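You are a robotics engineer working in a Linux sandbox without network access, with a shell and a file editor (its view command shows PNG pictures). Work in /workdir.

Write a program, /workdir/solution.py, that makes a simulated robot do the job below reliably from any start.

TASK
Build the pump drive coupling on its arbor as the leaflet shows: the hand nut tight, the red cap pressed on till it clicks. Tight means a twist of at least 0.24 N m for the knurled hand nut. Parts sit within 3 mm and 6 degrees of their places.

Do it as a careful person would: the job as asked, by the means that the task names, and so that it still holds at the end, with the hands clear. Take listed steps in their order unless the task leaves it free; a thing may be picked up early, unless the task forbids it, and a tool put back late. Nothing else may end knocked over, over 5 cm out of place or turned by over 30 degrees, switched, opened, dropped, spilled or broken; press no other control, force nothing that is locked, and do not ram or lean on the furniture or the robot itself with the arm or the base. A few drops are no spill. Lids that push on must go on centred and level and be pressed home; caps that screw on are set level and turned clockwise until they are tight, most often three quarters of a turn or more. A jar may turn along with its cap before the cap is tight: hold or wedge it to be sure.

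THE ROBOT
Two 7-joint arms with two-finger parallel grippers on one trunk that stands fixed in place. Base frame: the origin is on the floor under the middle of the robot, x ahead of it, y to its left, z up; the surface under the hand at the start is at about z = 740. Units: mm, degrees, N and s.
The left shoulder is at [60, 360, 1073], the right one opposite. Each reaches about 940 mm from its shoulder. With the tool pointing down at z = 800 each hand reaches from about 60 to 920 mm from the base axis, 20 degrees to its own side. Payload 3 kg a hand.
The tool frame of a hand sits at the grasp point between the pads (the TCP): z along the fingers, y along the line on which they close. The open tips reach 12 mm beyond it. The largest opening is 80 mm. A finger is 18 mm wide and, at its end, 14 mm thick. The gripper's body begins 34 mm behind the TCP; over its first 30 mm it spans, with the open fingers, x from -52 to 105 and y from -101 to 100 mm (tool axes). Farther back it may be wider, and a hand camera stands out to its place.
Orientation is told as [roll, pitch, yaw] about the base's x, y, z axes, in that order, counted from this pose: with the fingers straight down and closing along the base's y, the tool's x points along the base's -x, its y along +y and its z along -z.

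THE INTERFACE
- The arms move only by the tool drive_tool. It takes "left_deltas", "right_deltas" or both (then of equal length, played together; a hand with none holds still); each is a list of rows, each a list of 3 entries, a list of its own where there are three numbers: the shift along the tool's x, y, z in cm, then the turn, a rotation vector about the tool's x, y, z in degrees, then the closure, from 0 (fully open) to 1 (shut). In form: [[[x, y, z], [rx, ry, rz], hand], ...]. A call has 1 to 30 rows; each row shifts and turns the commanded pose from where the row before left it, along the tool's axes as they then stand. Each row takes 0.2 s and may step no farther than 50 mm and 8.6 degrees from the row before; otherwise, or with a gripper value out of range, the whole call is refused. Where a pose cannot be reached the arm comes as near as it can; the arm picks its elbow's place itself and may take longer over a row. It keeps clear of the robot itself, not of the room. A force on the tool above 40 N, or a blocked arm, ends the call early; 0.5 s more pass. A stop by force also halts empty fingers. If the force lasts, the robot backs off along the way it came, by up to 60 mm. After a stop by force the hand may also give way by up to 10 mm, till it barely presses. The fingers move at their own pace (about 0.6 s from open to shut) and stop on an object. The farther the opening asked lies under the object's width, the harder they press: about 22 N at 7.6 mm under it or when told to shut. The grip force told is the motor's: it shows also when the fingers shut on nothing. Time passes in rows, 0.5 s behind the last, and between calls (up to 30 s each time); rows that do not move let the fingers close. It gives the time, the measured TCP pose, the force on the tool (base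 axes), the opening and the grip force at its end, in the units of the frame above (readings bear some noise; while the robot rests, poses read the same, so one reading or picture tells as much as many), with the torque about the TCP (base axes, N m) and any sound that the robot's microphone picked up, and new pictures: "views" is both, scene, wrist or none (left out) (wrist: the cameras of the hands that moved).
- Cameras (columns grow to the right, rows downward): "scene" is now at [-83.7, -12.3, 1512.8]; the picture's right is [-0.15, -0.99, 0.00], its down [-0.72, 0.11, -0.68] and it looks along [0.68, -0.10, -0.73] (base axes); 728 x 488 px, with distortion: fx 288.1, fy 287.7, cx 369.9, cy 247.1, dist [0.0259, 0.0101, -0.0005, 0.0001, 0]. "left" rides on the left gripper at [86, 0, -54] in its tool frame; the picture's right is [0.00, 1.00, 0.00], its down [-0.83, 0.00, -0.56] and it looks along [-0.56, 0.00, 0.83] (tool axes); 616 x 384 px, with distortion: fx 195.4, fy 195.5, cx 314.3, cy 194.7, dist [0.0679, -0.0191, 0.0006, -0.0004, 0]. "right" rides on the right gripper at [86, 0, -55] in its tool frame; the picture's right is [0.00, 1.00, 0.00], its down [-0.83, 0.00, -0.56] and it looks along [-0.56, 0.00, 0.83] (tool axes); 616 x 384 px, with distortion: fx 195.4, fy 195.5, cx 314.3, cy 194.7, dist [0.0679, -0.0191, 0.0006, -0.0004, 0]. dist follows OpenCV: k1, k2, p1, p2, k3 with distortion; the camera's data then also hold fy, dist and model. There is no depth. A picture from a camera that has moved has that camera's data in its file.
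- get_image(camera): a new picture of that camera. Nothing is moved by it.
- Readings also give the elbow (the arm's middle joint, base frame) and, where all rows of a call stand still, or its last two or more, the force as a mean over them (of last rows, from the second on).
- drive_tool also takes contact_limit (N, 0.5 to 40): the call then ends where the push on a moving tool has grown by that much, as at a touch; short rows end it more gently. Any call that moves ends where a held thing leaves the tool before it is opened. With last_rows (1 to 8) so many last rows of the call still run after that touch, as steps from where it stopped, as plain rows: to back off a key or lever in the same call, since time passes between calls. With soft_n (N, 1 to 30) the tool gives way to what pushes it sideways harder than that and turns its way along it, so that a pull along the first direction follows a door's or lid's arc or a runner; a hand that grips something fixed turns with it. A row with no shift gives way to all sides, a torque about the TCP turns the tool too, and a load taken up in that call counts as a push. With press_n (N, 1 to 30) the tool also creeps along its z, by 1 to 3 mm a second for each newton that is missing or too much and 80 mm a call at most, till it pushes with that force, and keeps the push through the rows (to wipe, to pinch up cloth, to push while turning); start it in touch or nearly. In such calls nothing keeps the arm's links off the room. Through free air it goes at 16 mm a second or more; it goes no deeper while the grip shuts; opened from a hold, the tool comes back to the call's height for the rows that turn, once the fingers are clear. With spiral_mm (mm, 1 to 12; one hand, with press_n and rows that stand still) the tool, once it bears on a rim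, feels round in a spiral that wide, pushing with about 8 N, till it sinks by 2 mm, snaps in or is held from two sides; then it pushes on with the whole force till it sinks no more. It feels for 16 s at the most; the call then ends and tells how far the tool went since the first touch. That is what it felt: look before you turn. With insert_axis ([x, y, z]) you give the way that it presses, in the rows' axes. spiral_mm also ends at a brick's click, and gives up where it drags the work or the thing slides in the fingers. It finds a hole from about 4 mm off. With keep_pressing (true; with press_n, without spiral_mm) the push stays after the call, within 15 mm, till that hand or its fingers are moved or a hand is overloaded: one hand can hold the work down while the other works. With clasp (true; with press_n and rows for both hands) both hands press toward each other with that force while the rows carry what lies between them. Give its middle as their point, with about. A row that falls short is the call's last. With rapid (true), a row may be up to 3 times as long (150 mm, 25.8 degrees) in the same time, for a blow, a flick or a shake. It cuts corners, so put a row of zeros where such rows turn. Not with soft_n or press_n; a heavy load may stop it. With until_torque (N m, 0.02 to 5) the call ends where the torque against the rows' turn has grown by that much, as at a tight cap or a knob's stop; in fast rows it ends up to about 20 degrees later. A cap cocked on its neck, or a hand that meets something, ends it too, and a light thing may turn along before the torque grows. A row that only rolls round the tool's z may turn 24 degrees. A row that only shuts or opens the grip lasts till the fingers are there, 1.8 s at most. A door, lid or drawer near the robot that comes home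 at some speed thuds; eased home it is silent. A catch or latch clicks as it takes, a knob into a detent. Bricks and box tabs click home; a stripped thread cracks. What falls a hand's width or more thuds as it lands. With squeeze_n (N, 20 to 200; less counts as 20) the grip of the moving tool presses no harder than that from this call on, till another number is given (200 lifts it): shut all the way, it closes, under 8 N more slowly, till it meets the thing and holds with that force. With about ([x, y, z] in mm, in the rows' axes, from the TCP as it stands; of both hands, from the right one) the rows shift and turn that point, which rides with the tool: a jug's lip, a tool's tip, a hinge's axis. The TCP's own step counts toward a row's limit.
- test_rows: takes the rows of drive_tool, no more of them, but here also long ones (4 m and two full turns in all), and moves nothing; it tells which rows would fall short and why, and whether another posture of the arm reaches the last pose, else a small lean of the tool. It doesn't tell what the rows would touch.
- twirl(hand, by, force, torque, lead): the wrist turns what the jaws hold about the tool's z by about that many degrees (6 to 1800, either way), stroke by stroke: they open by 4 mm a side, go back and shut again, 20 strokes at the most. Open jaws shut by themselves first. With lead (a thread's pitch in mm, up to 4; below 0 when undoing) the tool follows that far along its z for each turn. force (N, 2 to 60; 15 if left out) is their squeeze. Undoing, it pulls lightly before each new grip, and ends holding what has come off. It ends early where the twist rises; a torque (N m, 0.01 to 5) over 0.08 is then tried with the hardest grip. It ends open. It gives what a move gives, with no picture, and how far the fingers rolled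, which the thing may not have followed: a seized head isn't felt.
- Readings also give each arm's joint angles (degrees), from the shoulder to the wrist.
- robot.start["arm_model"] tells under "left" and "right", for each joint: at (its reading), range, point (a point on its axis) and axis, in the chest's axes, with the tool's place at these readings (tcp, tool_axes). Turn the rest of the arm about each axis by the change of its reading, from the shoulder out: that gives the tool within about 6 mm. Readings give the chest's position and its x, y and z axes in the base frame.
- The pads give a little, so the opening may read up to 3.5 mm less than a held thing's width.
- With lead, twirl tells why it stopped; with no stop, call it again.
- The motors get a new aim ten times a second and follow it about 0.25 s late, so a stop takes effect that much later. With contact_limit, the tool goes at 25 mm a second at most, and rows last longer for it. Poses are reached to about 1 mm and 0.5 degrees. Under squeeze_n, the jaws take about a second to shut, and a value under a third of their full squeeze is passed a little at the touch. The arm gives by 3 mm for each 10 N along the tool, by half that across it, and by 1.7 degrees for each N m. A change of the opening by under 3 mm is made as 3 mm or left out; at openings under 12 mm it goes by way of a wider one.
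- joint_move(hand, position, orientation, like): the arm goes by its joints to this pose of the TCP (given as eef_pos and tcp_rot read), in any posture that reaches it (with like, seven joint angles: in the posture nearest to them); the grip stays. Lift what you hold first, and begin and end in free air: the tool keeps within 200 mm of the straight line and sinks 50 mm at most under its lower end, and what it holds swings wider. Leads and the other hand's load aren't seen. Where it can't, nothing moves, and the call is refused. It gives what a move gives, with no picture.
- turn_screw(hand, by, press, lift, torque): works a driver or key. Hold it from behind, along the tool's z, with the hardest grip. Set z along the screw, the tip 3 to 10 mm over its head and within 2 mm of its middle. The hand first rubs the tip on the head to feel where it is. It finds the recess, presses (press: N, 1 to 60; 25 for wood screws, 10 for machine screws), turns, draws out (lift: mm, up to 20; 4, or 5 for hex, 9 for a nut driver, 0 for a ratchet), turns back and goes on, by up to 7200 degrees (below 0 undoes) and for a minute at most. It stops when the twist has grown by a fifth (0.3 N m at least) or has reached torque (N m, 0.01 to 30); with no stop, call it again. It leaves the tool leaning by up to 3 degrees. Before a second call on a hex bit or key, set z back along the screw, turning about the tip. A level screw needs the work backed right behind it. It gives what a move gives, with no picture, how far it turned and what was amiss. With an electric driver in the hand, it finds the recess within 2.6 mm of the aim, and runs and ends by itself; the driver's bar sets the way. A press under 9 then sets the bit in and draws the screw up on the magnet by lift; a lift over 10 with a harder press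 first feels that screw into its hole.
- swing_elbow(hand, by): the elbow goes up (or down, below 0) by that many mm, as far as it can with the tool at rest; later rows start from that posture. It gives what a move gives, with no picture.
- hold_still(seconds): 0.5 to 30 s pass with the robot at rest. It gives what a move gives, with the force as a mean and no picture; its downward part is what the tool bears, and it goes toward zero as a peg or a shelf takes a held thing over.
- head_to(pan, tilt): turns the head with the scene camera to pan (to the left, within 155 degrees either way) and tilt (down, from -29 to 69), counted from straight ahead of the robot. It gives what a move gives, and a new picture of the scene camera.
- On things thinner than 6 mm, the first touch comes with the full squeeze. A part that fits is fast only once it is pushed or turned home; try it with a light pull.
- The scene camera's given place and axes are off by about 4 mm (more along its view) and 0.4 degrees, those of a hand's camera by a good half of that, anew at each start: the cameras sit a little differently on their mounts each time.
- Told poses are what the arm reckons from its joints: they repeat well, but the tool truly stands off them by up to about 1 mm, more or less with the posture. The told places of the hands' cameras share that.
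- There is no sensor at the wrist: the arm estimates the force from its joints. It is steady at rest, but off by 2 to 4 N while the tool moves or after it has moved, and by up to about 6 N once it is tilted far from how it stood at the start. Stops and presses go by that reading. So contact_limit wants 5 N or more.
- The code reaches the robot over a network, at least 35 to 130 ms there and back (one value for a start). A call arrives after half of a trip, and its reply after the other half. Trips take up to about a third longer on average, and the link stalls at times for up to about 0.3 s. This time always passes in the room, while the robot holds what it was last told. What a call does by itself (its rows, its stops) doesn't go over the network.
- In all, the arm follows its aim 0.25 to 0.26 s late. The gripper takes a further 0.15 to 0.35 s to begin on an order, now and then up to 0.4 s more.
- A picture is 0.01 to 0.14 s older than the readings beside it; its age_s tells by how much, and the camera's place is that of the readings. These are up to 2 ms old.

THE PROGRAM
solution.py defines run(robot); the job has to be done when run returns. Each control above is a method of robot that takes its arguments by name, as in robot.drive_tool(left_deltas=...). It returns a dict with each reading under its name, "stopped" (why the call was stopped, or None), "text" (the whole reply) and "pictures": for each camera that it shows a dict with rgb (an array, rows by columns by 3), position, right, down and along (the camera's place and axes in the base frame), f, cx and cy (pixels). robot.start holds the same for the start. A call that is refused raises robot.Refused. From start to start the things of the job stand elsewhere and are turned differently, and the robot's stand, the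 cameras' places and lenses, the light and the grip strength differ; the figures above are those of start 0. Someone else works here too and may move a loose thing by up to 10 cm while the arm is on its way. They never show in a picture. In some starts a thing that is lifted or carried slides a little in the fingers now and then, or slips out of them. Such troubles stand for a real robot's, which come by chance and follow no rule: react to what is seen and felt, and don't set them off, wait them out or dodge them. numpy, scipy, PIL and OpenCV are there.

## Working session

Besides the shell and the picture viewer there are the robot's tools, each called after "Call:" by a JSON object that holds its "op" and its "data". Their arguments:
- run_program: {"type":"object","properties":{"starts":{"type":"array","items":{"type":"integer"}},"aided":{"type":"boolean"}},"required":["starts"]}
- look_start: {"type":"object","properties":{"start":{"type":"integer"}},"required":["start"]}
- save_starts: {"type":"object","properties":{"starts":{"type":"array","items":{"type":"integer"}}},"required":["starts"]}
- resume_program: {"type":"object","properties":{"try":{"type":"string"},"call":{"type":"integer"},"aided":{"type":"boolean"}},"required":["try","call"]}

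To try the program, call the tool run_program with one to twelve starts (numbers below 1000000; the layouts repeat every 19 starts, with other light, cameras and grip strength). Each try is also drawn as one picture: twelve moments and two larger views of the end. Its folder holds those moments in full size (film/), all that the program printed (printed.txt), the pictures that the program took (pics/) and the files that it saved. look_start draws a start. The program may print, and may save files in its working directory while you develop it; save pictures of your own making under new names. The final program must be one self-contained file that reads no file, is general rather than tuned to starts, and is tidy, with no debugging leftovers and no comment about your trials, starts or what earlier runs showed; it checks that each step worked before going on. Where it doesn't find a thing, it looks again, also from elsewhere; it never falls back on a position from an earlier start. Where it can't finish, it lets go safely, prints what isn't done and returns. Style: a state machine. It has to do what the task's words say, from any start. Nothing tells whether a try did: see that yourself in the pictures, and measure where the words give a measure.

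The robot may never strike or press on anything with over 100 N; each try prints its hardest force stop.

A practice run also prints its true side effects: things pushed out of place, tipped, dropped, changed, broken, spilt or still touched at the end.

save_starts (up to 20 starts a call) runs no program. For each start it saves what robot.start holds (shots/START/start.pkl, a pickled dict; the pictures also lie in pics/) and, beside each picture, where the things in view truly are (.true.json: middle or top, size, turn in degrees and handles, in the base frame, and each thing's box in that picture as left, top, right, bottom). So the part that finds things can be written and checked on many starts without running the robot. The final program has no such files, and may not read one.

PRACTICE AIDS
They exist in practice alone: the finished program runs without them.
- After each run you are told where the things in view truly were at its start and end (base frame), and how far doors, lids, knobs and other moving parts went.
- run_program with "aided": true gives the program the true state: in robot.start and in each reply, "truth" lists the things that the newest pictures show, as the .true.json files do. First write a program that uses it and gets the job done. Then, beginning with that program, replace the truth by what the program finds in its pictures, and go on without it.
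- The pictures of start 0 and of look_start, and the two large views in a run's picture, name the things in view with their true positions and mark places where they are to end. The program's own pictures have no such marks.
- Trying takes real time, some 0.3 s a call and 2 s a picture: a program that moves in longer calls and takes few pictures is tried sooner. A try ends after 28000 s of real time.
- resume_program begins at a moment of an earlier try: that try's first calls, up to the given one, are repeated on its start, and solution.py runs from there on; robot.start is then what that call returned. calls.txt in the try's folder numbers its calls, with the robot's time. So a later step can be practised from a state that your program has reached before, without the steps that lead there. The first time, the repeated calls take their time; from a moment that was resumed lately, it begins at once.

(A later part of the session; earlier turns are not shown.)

```bash
cd /workdir; cat dev/p60_plan.py; sed -n 1,260p dev/p70_job.py
```

```text
# ---------------------------------------------------------------- planning

TRAVEL = 930.0
HAND = np.vstack([solid.skin(8) for solid in (
    Solid((23, 102), -60, -34), Solid((27, 102), -80, -60), Solid((32, 102), -105, -80),
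    Solid((13.5, 14), -88, -48, (-38.5, 0)), Solid((15, 22), -75, -34, (90, 0)),
    Solid((25, 8), -80, -68, (55, 0)))] + [Solid(55, -280, -105).skin(20)])
WRIST = Solid(58, -130, 130).skin(25)
EYE = np.array([86.0, 0.0, -54.0])
ELBOW_ROOM = 80.0
DETOUR = 40.0


class Thing(Body):
    """Something that was found on the bench or put on the arbor.

    studied: it needs no closer look; suspect: it did not go on as it was, so it has to be set down and looked at.
    """

    def __init__(self, kind, pose, support=1.0, margin=2.0, studied=False, suspect=False):
        super().__init__(kind.solids, pose, margin)
        self.kind, self.support, self.studied, self.suspect = kind, support, studied, suspect

    @property
    def lean(self):
        return lean_of(self.pose)

    @property
    def centre(self):
        return self.kind.middle(self.pose)

    def askew(self):
        """The small turn, in radians, by which it is off standing or lying level."""
        x, y, z = self.pose.R[:, 2]
        return np.array([y, -x, 0]) * z / np.hypot(x, y) if abs(z) < 0.707 else np.array([-y, x, 0]) * np.sign(z)


def finger_depth(tilt):
    """How far the fingers reach below the TCP."""
    return 12 * np.cos(np.radians(tilt)) + 9 * abs(np.sin(np.radians(tilt)))


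@functools.lru_cache(maxsize=None)
def finger_points(widths):
    return np.vstack([solid.skin(7) for width in widths for solid in fingers(width)])


def room_at(arm, aim, widths, bodies):
    """The room that the hand and wrist have at this aim, with the fingers at these openings."""
    pose, wrist = aim.pose, arm.wrist(aim)
    points = np.vstack([pose.out(HAND), wrist.out(WRIST)])
    return min(points[:, 2].min() - BENCH - 4,
               clearance(np.vstack([points, pose.out(finger_points(widths))]), bodies))


def room_above(arm, aim, widths, bodies):
    """The least room on the straight way down to this aim."""
    room = room_at(arm, aim, widths, bodies)
    for rise in (30, 70, 120):
        if room > 0 and aim.p[2] + rise < TRAVEL + 20:
            room = min(room, room_at(arm, aim.raised(rise), widths, bodies))
    return room


def crowding(room):
    return np.inf if room <= 0 else 30 / (room + 1.5) - 30 / 21.5


def route(arm, start, end, bodies):
    """Aims that lead from start to end past the tall bodies; where needed, the hand draws back or levels to turn."""
    def gates(aim):
        inward = np.r_[420, 200 * arm.side, aim.p[2]] - aim.p
        drawn = [(0, aim)] + [(pull, aim.shifted(min(pull, norm(way)) * way / (norm(way) + 1e-6)))
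                              for pull in (70, 150, 280) for way in (inward, inward * [1, 0, 0])]
        return drawn + [(pull + 40, Aim(gate.p, gate.yaw)) for pull, gate in drawn[:5:2] if abs(aim.tilt) > 20]

    def leg_is_clear(a, b):
        count = int(max(norm(b.p - a.p) / 30, abs(b.yaw - a.yaw) / 15, abs(b.tilt - a.tilt) / 15)) + 1
        steps = [a.toward(b, k / count) for k in range(1, count + (b not in (start, end)))]
        return all(arm.strain(aim) < np.inf and arm.kink(aim) < most_kink and room_at(arm, aim, (80,), bodies) > 0
                   for aim in steps)

    for most_kink in (max(arm.kink(start), arm.kink(end)) + 10, np.inf):
        firsts = [(pull, gate) for pull, gate in gates(start) if not pull or leg_is_clear(start, gate)]
        lasts = [(pull, gate) for pull, gate in gates(end) if not pull or leg_is_clear(end, gate)]
        pairs = sorted(itertools.product(firsts, lasts), key=lambda pair: pair[0][0] + pair[1][0])
        for (early, first), (late, last) in pairs:
            if leg_is_clear(first, last):
                return [first] * (early > 0) + [last] * (late > 0) + [end]
    return None


def centred(held, kind):
    """A part's pose in the tool's frame, square between the pads as they set it, and foot first if it flips."""
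    axis = held.R[:, 2]
    square = turn(np.degrees(np.cross(axis, axis * [1, 0, 1]))) @ held.R
    held = Pose(kind.middle(held) * [1, 0, 1] - kind.height / 2 * square[:, 2], square)
    return kind.reversed(held) if kind.flips and axis[2] > 0 else held


class Grasp:
    """A way to take a part: the arm, the hand's yaw and tilt, and how much wider than the part the jaws open.

    tip: how high above the part's underside the fingers end; along: how far from the middle of a lying part.
    aside: how far the part is off the middle of the jaws, which then draw it in; back: how far the hand stands back.
    skew: how far the jaws are turned from square to a lying part.
    A skew hold, or one by the fingers' very corners, is makeshift: it only serves to fetch the part into the open.
    """

    def __init__(self, arm, part, yaw, tilt, tip, along=0.0, back=0.0, skew=0.0, spare=0.0, aside=0.0):
        self.arm, self.part, self.yaw, self.tilt = arm, part, yaw, tilt
        self.tip, self.along, self.back, self.skew, self.aside = tip, along, back, skew, aside
        self.opening = np.abs(flat(skew)) @ [part.kind.grip, part.kind.height, 0] + spare
        self.makeshift = bool(skew) or back > 5

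    @property
    def aim(self):
        part, axis, (cosine, sine, _) = self.part, self.part.pose.R[:, 2], flat(self.tilt)
        yaw = self.yaw + self.skew + (wrap(heading(axis) - self.yaw, 180) if part.lean == 90 else 0)
        rise = self.tip + finger_depth(self.tilt) - part.kind.depth(part.lean)
        behind = np.sign(sine) * max(0.0, 12 * abs(sine) - 9 * cosine) + self.back
        x, y, z = rise * UP + behind * flat(yaw) + self.aside * flat(yaw + 90)
        a, b, _ = part.askew()
        return Aim(part.centre + self.along * axis + [x + b * z, y - a * z, z + a * y - b * x],
                   yaw, self.tilt + np.degrees(flat(yaw + 90) @ [a, b, 0]))

    def hold(self, hand):
        """The part's pose in the tool's frame once the jaws have shut on it there."""
        part = self.part
        return centred(hand.inverse() * spun(part.kind, part.pose, self.skew), part.kind)

    def holds(self, width):
        """Tells whether jaws that stand so wide can have the part between them."""
        sizes = (self.part.kind.grip, self.part.kind.height)[:1 + bool(self.skew)]
        return min(sizes) - 5 < width < norm(sizes) + 3

    def room(self, bodies):
        shut = self.part.kind.grip
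        widths = (shut, (shut + self.opening) / 2, self.opening) if self.aside or self.skew else (shut, self.opening)
        return room_above(self.arm, self.aim, widths, bodies)


def grasps(arms, part, fine):
    """The grasps of a part that are in reach, each with its cost; fine adds those for tight and far corners."""
    kind = part.kind
    if part.lean == 90:
        yaws = wrap(heading(part.pose.R[:, 2])) + np.array([-360, -180, 0, 180, 360])
        holds = [(10 * abs(share), dict(along=share * kind.height)) for share in (0, -0.2, 0.2, -0.35, 0.35)]
        holds += fine * [(abs(wrap(skew, 90)) / 3 + 2 * back, dict(skew=skew, back=back))
                         for skew in range(-75, 91, 15) if skew for back in (0, 5)]
        holds = [(cost + 10 * k, dict(hold, tip=tip)) for cost, hold in holds
                 for k, tip in enumerate((1.5, 0.6 * kind.radius))]
    else:
        yaws = range(-270, 271, 5 if fine else 10)
        floor = BENCH + 0.5 - part.centre[2] + kind.height / 2
        holds = [(7 * k + 2 * back, dict(tip=tip, back=back)) for k, tip in enumerate(kind.tips) if tip > floor
                 for back in (0, 4, 7.5, 10)[:1 + 3 * fine] if back < max(5, kind.height - tip - 3)]
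    tilts = (-22, -8, 8, 22, 38, 45, 49, 53) if fine else (-15, 0, 15, 30, 45, 52)
    jaws = [(0, 22, 0), (4, 12, 0)] + fine * [(10, 8, 0), (12, 32, -11), (12, 32, 11), (16, 57, -24), (16, 57, 24)]
    for tilt, arm, yaw, (hold_cost, hold) in itertools.product(tilts, arms, yaws, holds):
        snug = Grasp(arm, part, yaw, tilt, **hold)
        aim = snug.aim
        slant = abs(part.pose.R[:, 2] @ flat(aim.yaw - snug.skew + 90)) * kind.radius
        cost = hold_cost + 0.16 * abs(tilt) + 7 * (tilt < 0) + 4 * (tilt > 50) + slant ** 2 + arm.strain(aim)
        on_pads = snug.back <= 5 or 30 < tilt < 50
        if cost < np.inf and slant < 6 and on_pads and arm.strain(aim.at_height(TRAVEL)) < np.inf:
            for jaw_cost, spare, aside in jaws:
                if snug.opening + spare <= 80:
                    yield cost + jaw_cost, Grasp(arm, part, yaw, tilt, spare=spare, aside=aside, **hold)


class Put:
    """A way to set a held part on a place: the hand's yaw, how far above the place it lets go, and the part's lean."""

    def __init__(self, place, yaw, drop=0.0, lean=0.0):
        self.place, self.yaw, self.drop, self.lean = place, yaw, drop, lean

    def aim(self, held, rise=0.0):
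        """The aim at which the part's foot is so far above its place."""
        tilt = np.degrees(np.arctan2(held.R[0, 2], -held.R[2, 2]))
        tilt -= np.sign(tilt) * self.lean
        return Aim(self.place.p + rise * UP - attitude(self.yaw, tilt) @ held.p, self.yaw, tilt)


def put_room(arm, kind, held, put, bodies):
    return room_above(arm, put.aim(held, put.drop), (kind.grip + 10,), bodies)


def ranked_puts(arm, kind, held, places, bodies):
    """Yields the ways to set a held part on one of its places, with their costs. Far places are filled first."""
    def options():
        for place in places:
            level = Put(place, 0.0).aim(held).pose * held
            first = (place.yaw - level.yaw) % kind.period if kind.period else 0
            for yaw in np.arange(first - 270, 271, kind.period or 15):
                cost = 0.2 * (max(other.p[0] for other in places) - place.p[0]) + arm.strain(Put(place, yaw).aim(held))
                for drop in np.unique(np.round(kind.fall * np.array([0, 0.5, 1]))):
                    yield cost + 0.25 * drop, Put(place, yaw, drop)

    def blindness(put):
        hover = put.aim(held, kind.hover).pose
        watched = np.vstack([(hover * held).out(kind.inner), put.place.out(kind.inner * [1, 1, 0] + kind.height * UP)])
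        near = [body for body in bodies if body.distance(put.place.p[None])[0] < 40]
        return 12 * hidden(watched, hover.out(EYE), near, 2.0).mean()

    if abs(Put(places[0], 0.0).aim(held).tilt) < 58:
        yield from cheapest_first(options(), lambda put: crowding(put_room(arm, kind, held, put, bodies)), blindness)


def bench_put(grasp, held, spot, yaw):
    """The way to set a held part on the bench so that it settles a quarter turn nearer upright, or else as it lay."""
    kind, lean = grasp.part.kind, grasp.part.lean
    tipping = np.degrees(np.arctan2(kind.radius, kind.height / 2))
    nearer = lean - 90 + np.array([0, 0.3, 0.55]) * (tipping if lean == 90 else 90 - tipping)
    for angle in [lean] if grasp.skew else [*nearer[nearer >= 0], lean]:
        put = Put(Pose(spot + (kind.depth(angle) - flat(angle)[0] * kind.height / 2) * UP), yaw, lean=angle)
        aim = put.aim(held)
        lowest = min(aim.pose.out(HAND)[:, 2].min() - 4.5, aim.p[2] - finger_depth(aim.tilt) - 1)
        put.drop = max(0.0, BENCH - lowest)
        if put.drop < 4:
            break
    return put


def ranked_grasps(arms, parts, places, bodies):
    """Yields the grasps of like parts with their costs, which count what it takes to get the part home from there."""
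    kind, known = parts[0].kind, {}
    rest = [body for body in bodies if body not in parts]

    def onward(grasp):
        if grasp.makeshift:
            return 2 * DETOUR
        held = grasp.hold(grasp.aim.pose)
        key = grasp.arm, *np.round(held.p), *np.round(held.R[:, 0 if kind.period else 2], 2)
        if key not in known:
            by_bench = DETOUR * (2 if 0 < grasp.part.lean == bench_put(grasp, held, BENCH * UP, 0).lean else 1)
            known[key] = min(next(ranked_puts(grasp.arm, kind, held, places, rest), [np.inf])[0], by_bench)
        return known[key]

    def tightness(grasp):
        return crowding(grasp.room([body for body in bodies if body is not grasp.part]))

    def tier(fine):
        if fine:
            yield DETOUR, None
        options = ((cost + DETOUR * fine + 40 * max(0.0, 0.6 - part.support), grasp)
                   for part in parts for cost, grasp in grasps(arms, part, fine))
        yield from cheapest_first(options, onward, tightness)

    return (two for two in heapq.merge(tier(False), tier(True), key=lambda two: two[0]) if two[1])


# ---------------------------------------------------------------- the job

THREAD_PITCH = 1.75
NUT_HOME = 96.0
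NUT_TWIST = 0.26
NUT_DRAG = 2.0
PUMP_HUB_PLAY = 2.5
FIRM_SQUEEZE = 30.0
SURE = 0.6
LOOKOUTS = [(470, 330), (710, 330), (710, 90), (470, 90)]


class Stuck(Exception):
    """The job can't go on."""


class Interrupted(Exception):
    """A move through free air ended early."""


class Job:
    """A state machine: each state does one step, checks it and returns the next state."""

    def __init__(self, robot):
        self.robot = robot
        self.arms = [Arm(robot, "left"), Arm(robot, "right")]
        self.arbor, self.calibrated, self.firm, self.clicked = None, False, False, False
        self.tall, self.holders, self.loose, self.stack = [], [], [], []
        self.views, self.refuted, self.fruitless = [], [], []
        self.fallen, self.unconfirmed = {}, []
        self.grasp = self.gripped = self.held = self.put = self.nut = None
        self.tries = collections.Counter()

    def run(self):
        state = self.find_arbor
        while state:
            note('STATE', state.__name__, self.kind and self.kind.name, self.arm.reply['time_s'])  # DBG
            try:
                state = state()
            except Interrupted:
                state = self.recover
            except Exception as reason:
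                note('GIVE UP', __import__('traceback').format_exc())  # DBG
                state = self.give_up(reason)

    # ---- what is known

    @property
    def kind(self):
        """The kind of part that comes next."""
        return ORDER[len(self.stack)] if len(self.stack) < len(ORDER) else None

    def bodies(self, but=None):
        known = [self.arbor] + self.stack + self.tall + self.holders + self.loose
        return [body for body in known if body not in (but, None)]

    def fitted(self, kind):
        return [thing for thing in self.stack if thing.kind is kind]

    def places(self):
        """The poses that the next part may have when it is home."""
        spots, yaw = [self.arbor.pose.p], self.arbor.pose.yaw
        if self.kind is PIN:
            spots = [self.stack[0].pose.out([*hole, 0]) for hole in HOLES]
        elif self.kind is BUSH:
            spots = [pin.pose.p for pin in self.fitted(PIN)]
        elif self.kind is PUMP_HUB:
            yaw += np.mean([wrap(heading(bush.pose.p - spots[0]) - yaw - HOLE_ANGLES[0], 90)
                            for bush in self.fitted(BUSH)])
        return [upright(*spot[:2], self.arbor.pose.p[2] + self.kind.seat, yaw) for spot in spots
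                if all(norm((spot - other.pose.p)[:2]) > 15 for other in self.fitted(self.kind))]

    def place(self):
        """The place that the present part is bound for."""
        return min(self.places(), key=lambda place: norm(place.p - self.put.place.p))

    def host(self):
        """The part that takes the present one, or None if the arbor does."""
        return min(self.fitted({PIN: DRIVE_HUB, BUSH: PIN}.get(self.kind)), default=None,
                   key=lambda thing: norm(thing.pose.p - self.put.place.p))

    def holding(self):
        return self.grasp.holds(self.arm.width)

    def rise(self):
        """How far the held part is above its place."""
        return (self.arm.pose * self.held).p[2] - self.put.place.p[2]

    def count(self, what):
        """Counts a try at a step of the present part, and gives the number of those before it."""
        self.tries[what, len(self.stack)] += 1
        return self.tries[what, len(self.stack)] - 1

    def attempt(self, what, most):
        done = self.count(what)
        if done >= most:
            raise Stuck(f"{most} tries to {what} failed")
        return done

    def credit(self, thing):
        """How far to believe in a thing: the less, the more often the hand has come for it in vain."""
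        return 0.7 ** sum(other.kind is thing.kind and norm(other.centre - thing.centre) < 15 for other in self.refuted)

    def tried_in_vain(self, grasp):
        """Tells whether the hand has failed to get down to a grasp much like this one."""
        aim = grasp.aim
        return any(arm is grasp.arm and norm(other.p - aim.p) < 8 and abs(other.yaw - aim.yaw) < 12
                   and abs(other.tilt - aim.tilt) < 3 for arm, other in self.fruitless)

    def shift_arbor(self, pose):
        change = pose * self.arbor.pose.inverse()
        for thing in self.stack:
            thing.pose = change * thing.pose
        self.arbor.pose = self.arm.arbor = pose

    def register(self, view, part):
        """Moves the arbor and all on it to where this view shows them."""
        start = upright(*self.arbor.pose.p[:2], BENCH, self.arbor.pose.yaw)
        fit = fit_model([view], ARBOR.solids, start, [3, 3, 0.5, 0, 0, 0.3], self.bodies(self.arbor) + [part],
                        (7, 5, 3, 2, 1.5, 1.5))
        note('  register', fit.pose.p - self.arbor.pose.p, fit.support, fit.count)  # DBG
        if fit.support > 0.45 and fit.count > 40:
            self.shift_arbor(fit.pose)

    # ---- moving about

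    def way_to(self, arm, aim):
        """Aims from where the hand is, up, across and down to this aim; None if there is no way."""
        start, end = (point.at_height(max(point.p[2], TRAVEL)) for point in (arm.aim, aim))
        across = route(arm, start, end, self.tall)
        if across:
            way = [start] + across + [aim]
            if clearance(arm.elbow_path(way), self.tall, 2 * ELBOW_ROOM) > ELBOW_ROOM:
                return way
            note('  elbow refused', aim.p, aim.yaw, aim.tilt)  # DBG
        return None

    def can_go(self, arm, aim):
        self.use(arm)
        way = self.way_to(arm, aim)
        return bool(way) and arm.reaches(way)

    def glide(self, *aims, **options):
        """Moves the working hand through free air."""
        if self.arm.move(*aims, rest=2, **options):
            raise Interrupted

    def go(self, aim):
        way = self.way_to(self.arm, aim)
        if not way:
            raise Interrupted
        self.glide(*way)

    def park(self):
        """Takes the working hand home; if the elbow is in the way, the arm is first set right in the open."""
        arm = self.arm
        if norm(arm.aim.p - arm.home.p) > 1:
            halts = [arm.home] if self.way_to(arm, arm.home) else [Aim([500, 100 * arm.side, 1100], 0), arm.home]
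            for halt in halts:
                self.glide(*self.way_to(arm, halt) or [arm.aim.at_height(max(arm.aim.p[2], TRAVEL)), halt])
                arm.untwist()

    def use(self, arm):
        """Makes this the working arm, and takes the other one out of its way."""
        if arm is not self.arm:
            self.park()
            self.arm = arm
            if arm.arbor:
                self.shift_arbor(arm.arbor)

    def straighten(self):
        """Lets the working arm start afresh from home if its elbow has wandered far."""
        if abs(self.arm.joints[2]) > 40:
            self.park()

    # ---- looking

    def look_round(self, round_number):
        """Pictures of the bench from both hands; each round takes them from other places."""
        shift, yaw = [(0, 0), (-45, 20), (-20, -20), (-70, 0)][round_number % 4]
        views = []
        self.straighten()
        for arm in sorted(self.arms, key=lambda arm: arm is not self.arm):
            self.use(arm)
            arm.closure = 0.0
            for x, y in LOOKOUTS[::(-1) ** round_number]:
                aim = Aim([x + shift, (y + shift / 2) * arm.side, 950], yaw * arm.side)
                if self.way_to(arm, aim):
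                    self.go(aim)
                    views.append(arm.look())
        return views

    def look_about(self, spot):
        """Pictures of a spot from close by, from each side that the nearer hand can get to."""
        arm, views = self.arms[int(spot[1] < 0)], []
        self.use(arm)
        arm.closure = 0.0
        for yaw in arm.easy_yaw(spot) + np.array([-135, -45, 45, 135]):
            for back, height in itertools.product((50, 130, 210), (BENCH + 120, TRAVEL)):
                aim = Aim(spot - back * flat(yaw), yaw).at_height(height)
                if arm.strain(aim) < 8 and room_above(arm, aim, (80,), self.bodies()) > 10 and self.can_go(arm, aim):
                    self.go(aim)
                    views.append(arm.look())
                    break
        return views

    def search(self, kind, views, area, fallen=False, close=False):
        """The things of this kind that the views show in an area, the likeliest first."""
        rests = [turned(kind, range(0, 180, 10 if kind is PIN else 15) if lean == 90 or kind is RACK else [0], lean)
                 for lean in (kind.leans if fallen else [0])]
        if kind is WASHER:
            rests.append([kind.resting().raised(STAND.height)])
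        bodies = self.bodies()
        spots = free_spots(area, 3 if kind.radius < 40 else 6, bodies, fallen)
        tries = 3 + ORDER[len(self.stack):].count(kind) + 2 * (kind is PIN)
        things = [Thing(kind, fit.pose, fit.support) for fit in find(views, kind, spots, rests, bodies, tries, close)]
        for thing in things:
            thing.support *= self.credit(thing)
        return sorted(things, key=lambda thing: -thing.support)

    # ---- states: finding things

    def find_arbor(self):
        round_number = self.attempt("find the arbor and the leaflet", 3)
        self.arbor, self.tall = None, []
        for arm in self.arms:
            self.arm = arm
            self.glide(arm.aim.at_height(arm.home.p[2]), arm.home)
        self.views = self.look_round(round_number)
        fits = find(self.views, ARBOR, free_spots((400, 900, -400, 400), 6, []), [turned(ARBOR, range(-90, 90, 15))])
        if not fits:
            return self.find_arbor
        self.arbor = Thing(ARBOR, fits[0].pose, margin=1)
        x, y, _ = self.arbor.pose.p
        fits = find(self.views, LEAFLET, free_spots((x + 90, x + 330, y - 280, y + 280), 6, []),
                    [[upright(0, 0, 0, yaw) for yaw in range(-12, 13, 3)]], [self.arbor])
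        if not fits:
            return self.find_arbor
        leaflet = Thing(LEAFLET, fits[0].pose, margin=8)
        self.tall = [leaflet] + find_walls(self.views, self.arbor.pose.p, [self.arbor, leaflet])
        return self.calibrate

    def calibrate(self):
        """Corrects each hand's camera by looking at the bare arbor from three sides."""
        self.attempt("calibrate the cameras", 3)
        for arm in sorted(self.arms, key=lambda arm: arm is not self.arm):
            self.use(arm)
            above, views = self.arbor.pose.p + (ARBOR_TIP + 38) * UP, []
            for yaw in (0, 90, 180):
                (self.glide if views else self.go)(Aim(above, -arm.side * yaw))
                views.append(arm.look())
            fit = fit_model(views, ARBOR.solids, self.arbor.pose, [10, 10, 0.7, 0, 0, 3],
                            reaches=(9, 7, 5, 3, 2, 1.5, 1.5), mount_slack=[3, 3, 3, 0.3, 0.3, 0.3])
            note('  calib', fit.pose.p, fit.pose.yaw, fit.support, fit.mount)  # DBG
            if fit.support < 0.4:
                return self.calibrate
            arm.mount = fit.mount
```

```bash
cd /workdir; sed -n 260,700p dev/p70_job.py
```

```text
            arm.mount = fit.mount
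            self.shift_arbor(fit.pose)
            for view in self.views:
                if view.white is arm.white:
                    view.correct(arm.mount)
            self.views += views[::2]
        self.tall[0].pose = fit_at_rest(self.views, LEAFLET, self.tall[0].pose, shift=10).pose
        self.calibrated = True
        return self.take_stock

    def survey(self):
        """Takes new pictures of the bench; from the second time on also round the arbor and where the part fell."""
        self.robot.seen = {}; self.robot.tag = 'sv'  # DBG
        round_number = self.attempt("find the part where a hand can take it", 8)
        self.views = self.look_round(1 + round_number)
        if round_number:
            self.views += self.look_about(self.arbor.pose.p)
            if self.kind in self.fallen:
                self.views += self.look_about(self.fallen[self.kind])
        return self.take_stock

    def take_stock(self):
        """Finds the loose parts and their holders in the newest round of pictures."""
        stands = [holder for holder in self.holders if holder.kind is STAND]
        self.holders, self.loose = [], []
        x, y, _ = self.arbor.pose.p
        area = (x - 375, x + 390, y - 615, y + 560)
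        wanted = collections.Counter(ORDER[len(self.stack):])

        def candidates(kind):
            found = [] if kind in self.fallen else self.search(kind, self.views, area)
            if sum(thing.support > 0.55 for thing in found) < wanted[kind]:
                found = self.search(kind, self.views, area, fallen=True)
            return found

        self.holders += self.search(RACK, self.views, area)[:1]
        for kind in (DRIVE_HUB, PUMP_HUB, BUSH, CAP):
            if wanted[kind]:
                self.loose += candidates(kind)[:wanted[kind]]
        brass = [candidates(kind) for kind in (COLLAR, NUT) if wanted[kind]]
        pairs = [pair for pair in itertools.product(*filter(None, brass))
                 if len(pair) < 2 or norm(pair[0].centre - pair[1].centre) > NUT.radius]
        self.loose += max(pairs, key=lambda pair: sum(thing.support for thing in pair), default=[])
        for washer in candidates(WASHER)[:1] if wanted[WASHER] else []:
            self.loose.append(washer)
            if abs(washer.pose.p[2] - BENCH - STAND.height) < 2:
                stands = [Thing(STAND, fit_stand(self.views, washer), margin=0.5)]
        self.holders += stands
        if wanted[PIN]:
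            self.loose += candidates(PIN)[:wanted[PIN]]
        dbg_stock(self); self.robot.tag = ''  # DBG
        return self.choose

    def study(self):
        """Looks from several sides at a part that lies or is in doubt; each new look asks for less proof."""
        part = self.grasp.part
        proof = max(0.25, 0.43 - 0.06 * self.attempt("make the part out", 12))
        self.robot.tag = 'st'  # DBG
        views = self.look_about(part.centre)
        self.robot.tag = ''  # DBG
        part.studied = True
        if views:
            self.loose.remove(part)
            x, y, _ = part.centre
            found = self.search(part.kind, views, (x - 30, x + 30, y - 30, y + 30), fallen=True, close=True)[:1]
            for thing in found: note('  study', thing.centre - part.centre, thing.lean, thing.pose.R[:, 2], thing.support, dbg_truth(self, thing.pose))  # DBG
            if found and found[0].support > proof * self.credit(found[0]):
                found[0].studied = True
                self.loose += found
            else:
                self.refuted.append(part)
        return self.choose

    # ---- states: taking a part

    def choose(self):
        """Picks the part to take next and the way to take it."""
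        if self.kind is None:
            return self.finish
        parts = [part for part in self.loose if part.kind is self.kind]
        if not parts:
            return self.survey
        self.straighten()
        options = ranked_grasps(self.arms, parts, self.places(), self.bodies())
        for _, grasp in itertools.islice((two for two in options if not self.tried_in_vain(two[1])), 60):
            cost = _  # DBG
            self.grasp, part = grasp, grasp.part
            maybe_overturned = self.kind in self.fallen and not self.kind.flips
            if not part.studied and (part.lean or part.support < SURE or maybe_overturned):
                return self.study
            if self.can_go(grasp.arm, grasp.aim):
                g = self.grasp; note('  grasp', g.arm.name, g.aim.p, g.aim.yaw, g.tilt, 'o', g.opening, 'tip', g.tip, g.along, g.aside, g.back, 'sk', g.skew, 'cost', cost, 'q3', g.arm.joints[2])  # DBG
                return self.approach
        if self.tall[0].margin > 3:
            self.tall[0].margin = 3
            return self.choose
        self.refuted += parts
        return self.survey

    def approach(self):
        """Looks at the part and its neighbours from above, then at the part from close by."""
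        grasp, part, arm = self.grasp, self.grasp.part, self.arm
        self.attempt("get at the part", 14)
        arm.closure = 0.0
        self.go(grasp.aim.at_height(TRAVEL))
        if not self.undisturbed(arm.look(), part) and self.count("look for what was moved") < 2:
            return self.survey
        if grasp.room(self.bodies(part)) <= 0:
            return self.choose
        arm.closure = 1 - grasp.opening / 80
        self.glide(grasp.aim.raised(35))
        fit = examine([arm.look()], part.kind, part.pose, self.bodies(part))
        note('  close', fit.pose.p - part.pose.p, fit.pose.yaw, fit.support, fit.count, dbg_truth(self, fit.pose))  # DBG
        if fit.support > 0.4:
            part.pose = fit.pose
        elif not part.studied:
            return self.miss
        return self.grip if grasp.room(self.bodies(part)) > -1 else self.choose

    def undisturbed(self, view, part):
        """Tells whether the part and what stands round it are still there, and fits them anew."""
        for thing in self.loose + self.holders:
            if norm(thing.centre - part.centre) < 240:
                fit = examine([view], thing.kind, thing.pose, self.bodies(thing))
                note('   nb', thing.kind.name, fit.pose.p - thing.pose.p, round(fit.support, 2), fit.count)  # DBG
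                if fit.count >= 12 and thing.support > 0.5 and fit.support < (0.15 if thing.kind is PIN else 0.35):
                    return False
                if fit.count >= 12 and fit.support > 0.7 and thing in self.loose and not thing.studied:
                    thing.pose = fit.pose
        return True

    def grip(self):
        grasp, part, arm = self.grasp, self.grasp.part, self.arm
        stopped = arm.move(*[grasp.aim.raised(rise) for rise in (25, 4, 2, 0)], step=10, contact_limit=8)
        if norm(arm.pose.p - grasp.aim.p) > 3.5:
            note('  grip short', arm.pose.p - grasp.aim.p, arm.force, stopped)  # DBG
            self.fruitless.append((arm, grasp.aim))
            self.glide(arm.aim.at_height(TRAVEL))
            return self.miss if "force" in (stopped or "") else self.choose
        self.held = self.gripped = grasp.hold(arm.pose)
        arm.open_to(0)
        note('  width', arm.width, 'held', self.held.p)  # DBG
        if not self.holding():
            self.held = None
            arm.open_to(grasp.opening)
            return self.miss
        self.loose.remove(part)
        self.put, self.clicked = None, False
        arm.move(arm.aim.raised(20), step=10, free=False)
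        return self.carry

    def miss(self):
        """The part wasn't as it seemed: the hand draws back to look again."""
        print(f"The {self.kind.name} could not be taken where it was seen; looking again.")
        self.refuted.append(self.grasp.part)
        self.glide(self.arm.aim.at_height(TRAVEL))
        return self.survey

    def carry(self):
        """Brings the part over its place; where this hold doesn't allow that, it is set down to be taken anew."""
        if not self.holding():
            return self.lost
        if self.grasp.makeshift or self.grasp.part.suspect:
            return self.stage
        options = ranked_puts(self.arm, self.kind, self.held, self.places(), self.bodies())
        for _, put in itertools.islice(options, 25):
            if self.can_go(self.arm, put.aim(self.held, put.drop)):
                note('  put', put.yaw, put.aim(self.held).tilt, put.drop, 'cost', _)  # DBG
                self.put = put
                self.go(put.aim(self.held).at_height(TRAVEL))
                return self.align
        return self.stage

    def stage(self):
        """Sets the part down, so that it can be looked at and taken anew."""
        if not self.holding():
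            return self.lost
        self.attempt("get a hold that suits the place", 6)
        self.loose.append(self.set_down())
        return self.choose

    def set_down(self):
        """Lays the held part on a free spot of the bench, and gives it as it should lie there."""
        arm, kind, bodies = self.arm, self.kind, self.bodies()

        def options():
            for spot in grid(range(400, 600, 30), range(-240, 241, 30), BENCH):
                room = clearance(spot[None], bodies, 150) - kind.radius
                cost = 20 * crowding(room / 5 - 3) + abs(spot[1]) / 40
                for yaw in arm.easy_yaw(spot) + 45 * arm.side + np.arange(-180, 181, 45):
                    put = bench_put(self.grasp, self.held, spot, yaw)
                    sideways = abs(wrap(yaw - heading(spot - arm.shoulder), 180))
                    yield cost + sideways / 10 + arm.strain(put.aim(self.held)), put

        for _, put in itertools.islice(cheapest_first(options(), lambda put: crowding(
                put_room(arm, kind, self.held, put, bodies))), 25):
            if self.can_go(arm, put.aim(self.held, put.drop)):
                self.go(put.aim(self.held, 30))
                low = put.aim(self.held, put.drop - 0.5)
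                break
        else:
            low = arm.aim.at_height(BENCH + finger_depth(arm.aim.tilt))
        note('  set down', low.p, low.yaw, low.tilt)  # DBG
        arm.move(low, step=5, free=False, contact_limit=7)
        part = Thing(kind, arm.pose * self.held, support=0.5)
        self.fallen[kind] = part.centre
        self.let_go()
        return part

    def let_go(self):
        self.arm.open_to(self.arm.width + 11, rest=1)
        self.held = None
        self.arm.move(self.arm.aim.raised(40), step=10, rest=2)

    def lost(self):
        """The part has left the fingers; over its place it may have fallen home."""
        print(f"The {self.kind.name} has slipped out of the fingers; looking for it.")
        self.held, self.fallen[self.kind] = None, self.arm.pose.p
        self.attempt("keep hold of the part", 6)
        self.glide(self.arm.aim.at_height(max(self.arm.aim.p[2], TRAVEL)))
        over_place = self.put and norm((self.arm.pose.p - self.put.place.p)[:2]) < 40
        return self.inspect if over_place else self.survey

    def recover(self):
        """Goes on after a move that ended early."""
        if self.held and not self.holding():
            return self.lost
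        print("A move ended early; planning anew.")
        self.attempt("get through without a touch", 4)
        if self.held:
            return self.carry
        self.park()
        return self.screw if self.nut else self.survey if self.calibrated else self.find_arbor

    # ---- states: putting it on

    def align(self):
        """Holds the part just over its place and measures both; a pin in doubt also higher up, clear of the arbor."""
        arm, kind = self.arm, self.kind
        again = self.attempt("set the part on its place", 15) % 4
        if again == 3:
            return self.stage
        if arm.move(self.put.aim(self.held, min(kind.hover, self.rise() + 8)), step=10, rest=2, contact_limit=8):
            arm.move(arm.aim.raised(12), step=10, rest=2)
        if not self.holding():
            return self.lost
        self.robot.note = dict(kind=kind.name, held=(self.held.p, self.held.R), mount=arm.mount, white=arm.white, world=[(b.kind.name, b.pose.p, b.pose.R) for b in [self.arbor] + self.stack]); self.robot.tag = 'align'  # DBG
        view = arm.look()
        self.robot.note = dict(mount=arm.mount, white=arm.white); self.robot.tag = ''  # DBG
        self.register(view, Body(kind.solids, arm.pose * self.held))
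        fit = find_in_hand(view, kind, self.held, self.bodies())
        if kind is PIN and (again or norm(fit.pose.p - self.held.p) > 4):
            note('  doubt', fit.pose.p - self.held.p, fit.support)  # DBG
            self.glide(arm.aim.raised(70), step=20)
            self.robot.note = dict(kind=kind.name, held=(self.held.p, self.held.R), mount=arm.mount, white=arm.white, world=[(b.kind.name, b.pose.p, b.pose.R) for b in [self.arbor] + self.stack]); self.robot.tag = 'clear'  # DBG
            fit = find_in_hand(arm.look(), kind, self.held, self.bodies())
            self.robot.note = dict(mount=arm.mount, white=arm.white); self.robot.tag = ''  # DBG
        note('  inhand', upright(0, 0, 0, arm.aim.yaw).into((arm.pose * fit.pose).p - (arm.pose * self.held).p), rotvec(fit.pose.R @ self.held.R.T)[1], fit.support, fit.count, dbg_truth(self, arm.pose * fit.pose))  # DBG
        if fit.support > 0.4:
            self.held = fit.pose
        host = self.host()
        if host:
            others = self.bodies(host) + [Body(kind.solids, view.hand * self.held)]
            fit = fit_model([view], host.kind.solids, host.pose, [0.7, 0.7, 0.2, 0, 0, 1], others, (3, 2, 1.5, 1.5))
            note('  host', fit.pose.p - host.pose.p, fit.pose.yaw - host.pose.yaw, fit.support, fit.count)  # DBG
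            if fit.support > 0.4:
                host.pose = fit.pose
        self.put.place = self.place()
        if kind.period:
            self.put.yaw += wrap(self.put.place.yaw - (self.put.aim(self.held).pose * self.held).yaw, kind.period)
        if put_room(arm, kind, self.held, self.put, self.bodies()) < -2:
            return self.carry
        self.glide(self.put.aim(self.held, self.rise()), step=10)
        return self.insert

    def insert(self):
        """Lowers the part, and feels for the way where it meets something."""
        arm, put = self.arm, self.put
        arm.sounds, felt = "", []
        slid = max(0.0, (arm.pose * self.gripped).p[2] - (arm.pose * self.held).p[2] - 2)
        while self.rise() > put.drop + 2.5:
            before = self.rise()
            arm.move(arm.aim.raised((put.drop or -1.5) - slid - before), step=2.5, free=False, contact_limit=7)
            note('  down', round(self.rise(), 1), arm.force, (arm.pose * self.held).p[:2] - put.place.p[:2])  # DBG
            if not self.holding():
                return self.lost
            if before - self.rise() < 1.5 and self.rise() > put.drop + 2.5:
                if felt and felt[-1] - self.rise() < 5:
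                    return self.align
                felt.append(self.rise())
                arm.press(8, spiral_mm=3)
                note('  spiral', round(self.rise(), 1), arm.force, (arm.pose * self.held).p[:2] - put.place.p[:2])  # DBG
        return {CAP: self.press_cap, PUMP_HUB: self.take_up_play}.get(self.kind, self.release)

    def take_up_play(self):
        """Turns the pump hub back through its play on the bushes, since the nut will drag it clockwise."""
        aim = self.arm.aim
        back = np.clip(wrap(self.arbor.pose.yaw + NUT_DRAG - self.put.place.yaw, 90), 0, PUMP_HUB_PLAY)
        self.arm.move(Aim(aim.p, aim.yaw + back, aim.tilt), rest=2, free=False)
        note('  play', back, self.arm.force, self.arm.torque)  # DBG
        return self.release

    def press_cap(self):
        for force in (10, 14):
            if "snap" not in self.arm.sounds:
                self.arm.press(force)
                note('  press', self.rise(), self.arm.sounds)  # DBG
        self.clicked = "snap" in self.arm.sounds
        return self.release

    def release(self):
        self.let_go()
        return self.inspect

    def seated(self, pose):
        """Fits the present part at this pose or above it: in one picture if that is plain, else in several."""
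        kind, home = self.kind, self.arbor.pose.inverse() * pose
        views, fits = [], []
        for look in (lambda: [self.arm.look()], lambda: self.look_about(pose.p)):
            for view in look():
                self.register(view, Body(kind.solids, self.arbor.pose * home))
                views.append(view)
                fits.append(fits_along_seat(view, kind, self.arbor.pose * home, self.bodies()))
            best = best_of_all_views(views, kind, fits, self.bodies())
            note('  seat', len(views), best.support, best.count)  # DBG
            if best.support > (0.72 if kind is PIN else 0.55):
                break
        note('  inspect', best.pose.p - pose.p, best.pose.yaw - pose.yaw, best.support, best.count, dbg_truth(self, best.pose))  # DBG
        return best

    def inspect(self):
        """Checks that the part sits where it belongs; one that sits too high is taken again."""
        kind, fit = self.kind, self.seated(self.place())
        if fit.support < 0.42:
            self.fallen[kind] = fit.pose.p
            return self.survey
        too_high = fit.pose.p[2] - self.place().p[2]
        if kind is CAP and not self.clicked and too_high < 8:
            return self.push_cap
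        if too_high > 3.5:
            self.loose.append(Thing(kind, fit.pose, studied=True))
            return self.choose
        part = Thing(kind, fit.pose.raised(-too_high), margin=1)
        if kind is NUT:
            self.nut = part
            return self.screw
        self.stack.append(part)
        return self.choose

    def push_cap(self):
        """Presses the cap on with the tips of the shut fingers."""
        arm, top = self.arm, self.place().p + CAP.height * UP
        force = 20 + 7 * self.attempt("make the cap click", 2)
        arm.closure = 1.0
        self.go(Aim(top + 28 * UP, arm.easy_yaw(top)))
        arm.move(arm.aim.raised(-18), step=2.5, free=False, contact_limit=6)
        arm.press(force)
        self.clicked = "snap" in arm.sounds
        note('  push', arm.pose.p - top, arm.force, arm.sounds)  # DBG
        arm.move(arm.aim.raised(40), step=10, rest=2)
        arm.open_to(40)
        return self.inspect

    # ---- states: the nut

    def nut_gap(self):
        return self.nut.pose.p[2] - self.arbor.pose.p[2] - NUT_HOME

    def stroke(self, angle, **options):
        """Grips the nut, turns it clockwise and lets go; gives the angle turned."""
        arm, nut = self.arm, self.nut
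        start = Aim(nut.pose.p + (NUT.tips[0] + finger_depth(0)) * UP, arm.easy_yaw(nut.pose.p) + angle / 2)
        arm.closure = 1 - (NUT.grip + 14) / 80
        if norm((arm.aim.p - start.p)[:2]) > 5 or abs(arm.aim.tilt) > 3:
            self.go(start.raised(40))
        arm.move(start.at_height(arm.aim.p[2]), start, rest=1)
        arm.open_to(0)
        self.firm = arm.squeeze > FIRM_SQUEEZE
        if not self.holding():
            arm.open_to(NUT.grip + 14)
            raise Stuck("the nut does not sit on its thread")
        room = max(0.0, self.nut_gap())
        arm.move(Aim(start.p - min(room, THREAD_PITCH * angle / 360) * UP, start.yaw - angle), free=False, **options)
        angle = start.yaw - arm.aim.yaw
        note('  stroke', angle, nut.pose.p[2] - BENCH, arm.width, arm.force, arm.torque)  # DBG
        pull = np.clip(0.06 * arm.force, -0.6, 0.6) * [1, 1, 0]
        nut.pose = nut.pose.shifted(pull - min(room, THREAD_PITCH * angle / 360) * UP)
        arm.open_to(NUT.grip + 14)
        return angle

    def screw(self):
        """Runs the nut down its thread."""
        while self.nut_gap() > 0.1:
            self.stroke(220)
        return self.tighten

    def tighten(self):
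        """Turns the nut till it stands against the asked twist, and sees that it is down."""
        last = self.attempt("tighten the nut", 8) >= 5
        for _ in range(1 if self.firm else 4):
            self.stroke(150)
        tight = all(self.stroke(60, until_torque=NUT_TWIST) < 40 for _ in range(2))
        self.glide(self.arm.aim.raised(40), step=10)
        fit = self.seated(self.place().raised(NUT_HOME - NUT.seat))
        note('  nut', tight, fit.pose.p - self.arbor.pose.p, fit.support, dbg_truth(self, fit.pose))  # DBG
        if fit.pose.p[2] - self.arbor.pose.p[2] > NUT.seat - 2:
            self.nut = None
            self.loose.append(Thing(NUT, fit.pose, studied=True, suspect=True))
            return self.choose
        if fit.pose.p[2] - self.arbor.pose.p[2] > NUT_HOME + 2.5:
            self.nut.pose = fit.pose
            return self.screw
        if not tight and not last:
            return self.tighten
        if not tight:
            self.unconfirmed.append("the nut is down, but the fingers slip on it below the asked twist")
        self.stack.append(self.nut)
        self.nut = None
        return self.choose

    # ---- the end

    def finish(self):
        self.park()
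        print(f"Not done: {'; '.join(self.unconfirmed)}." if self.unconfirmed else "The coupling is built.")

    def give_up(self, reason):
        try:
            if self.held and self.holding():
                self.set_down()
            self.park()
        except (Interrupted, self.robot.Refused):
            print("The hand could not be taken clear.")
        if self.kind:
            print(f"Not done: {', '.join(kind.name for kind in ORDER[len(self.stack):])} ({reason}).")


def run(robot):
    robot = Spy(robot)  # DBG
    Job(robot).run()
```

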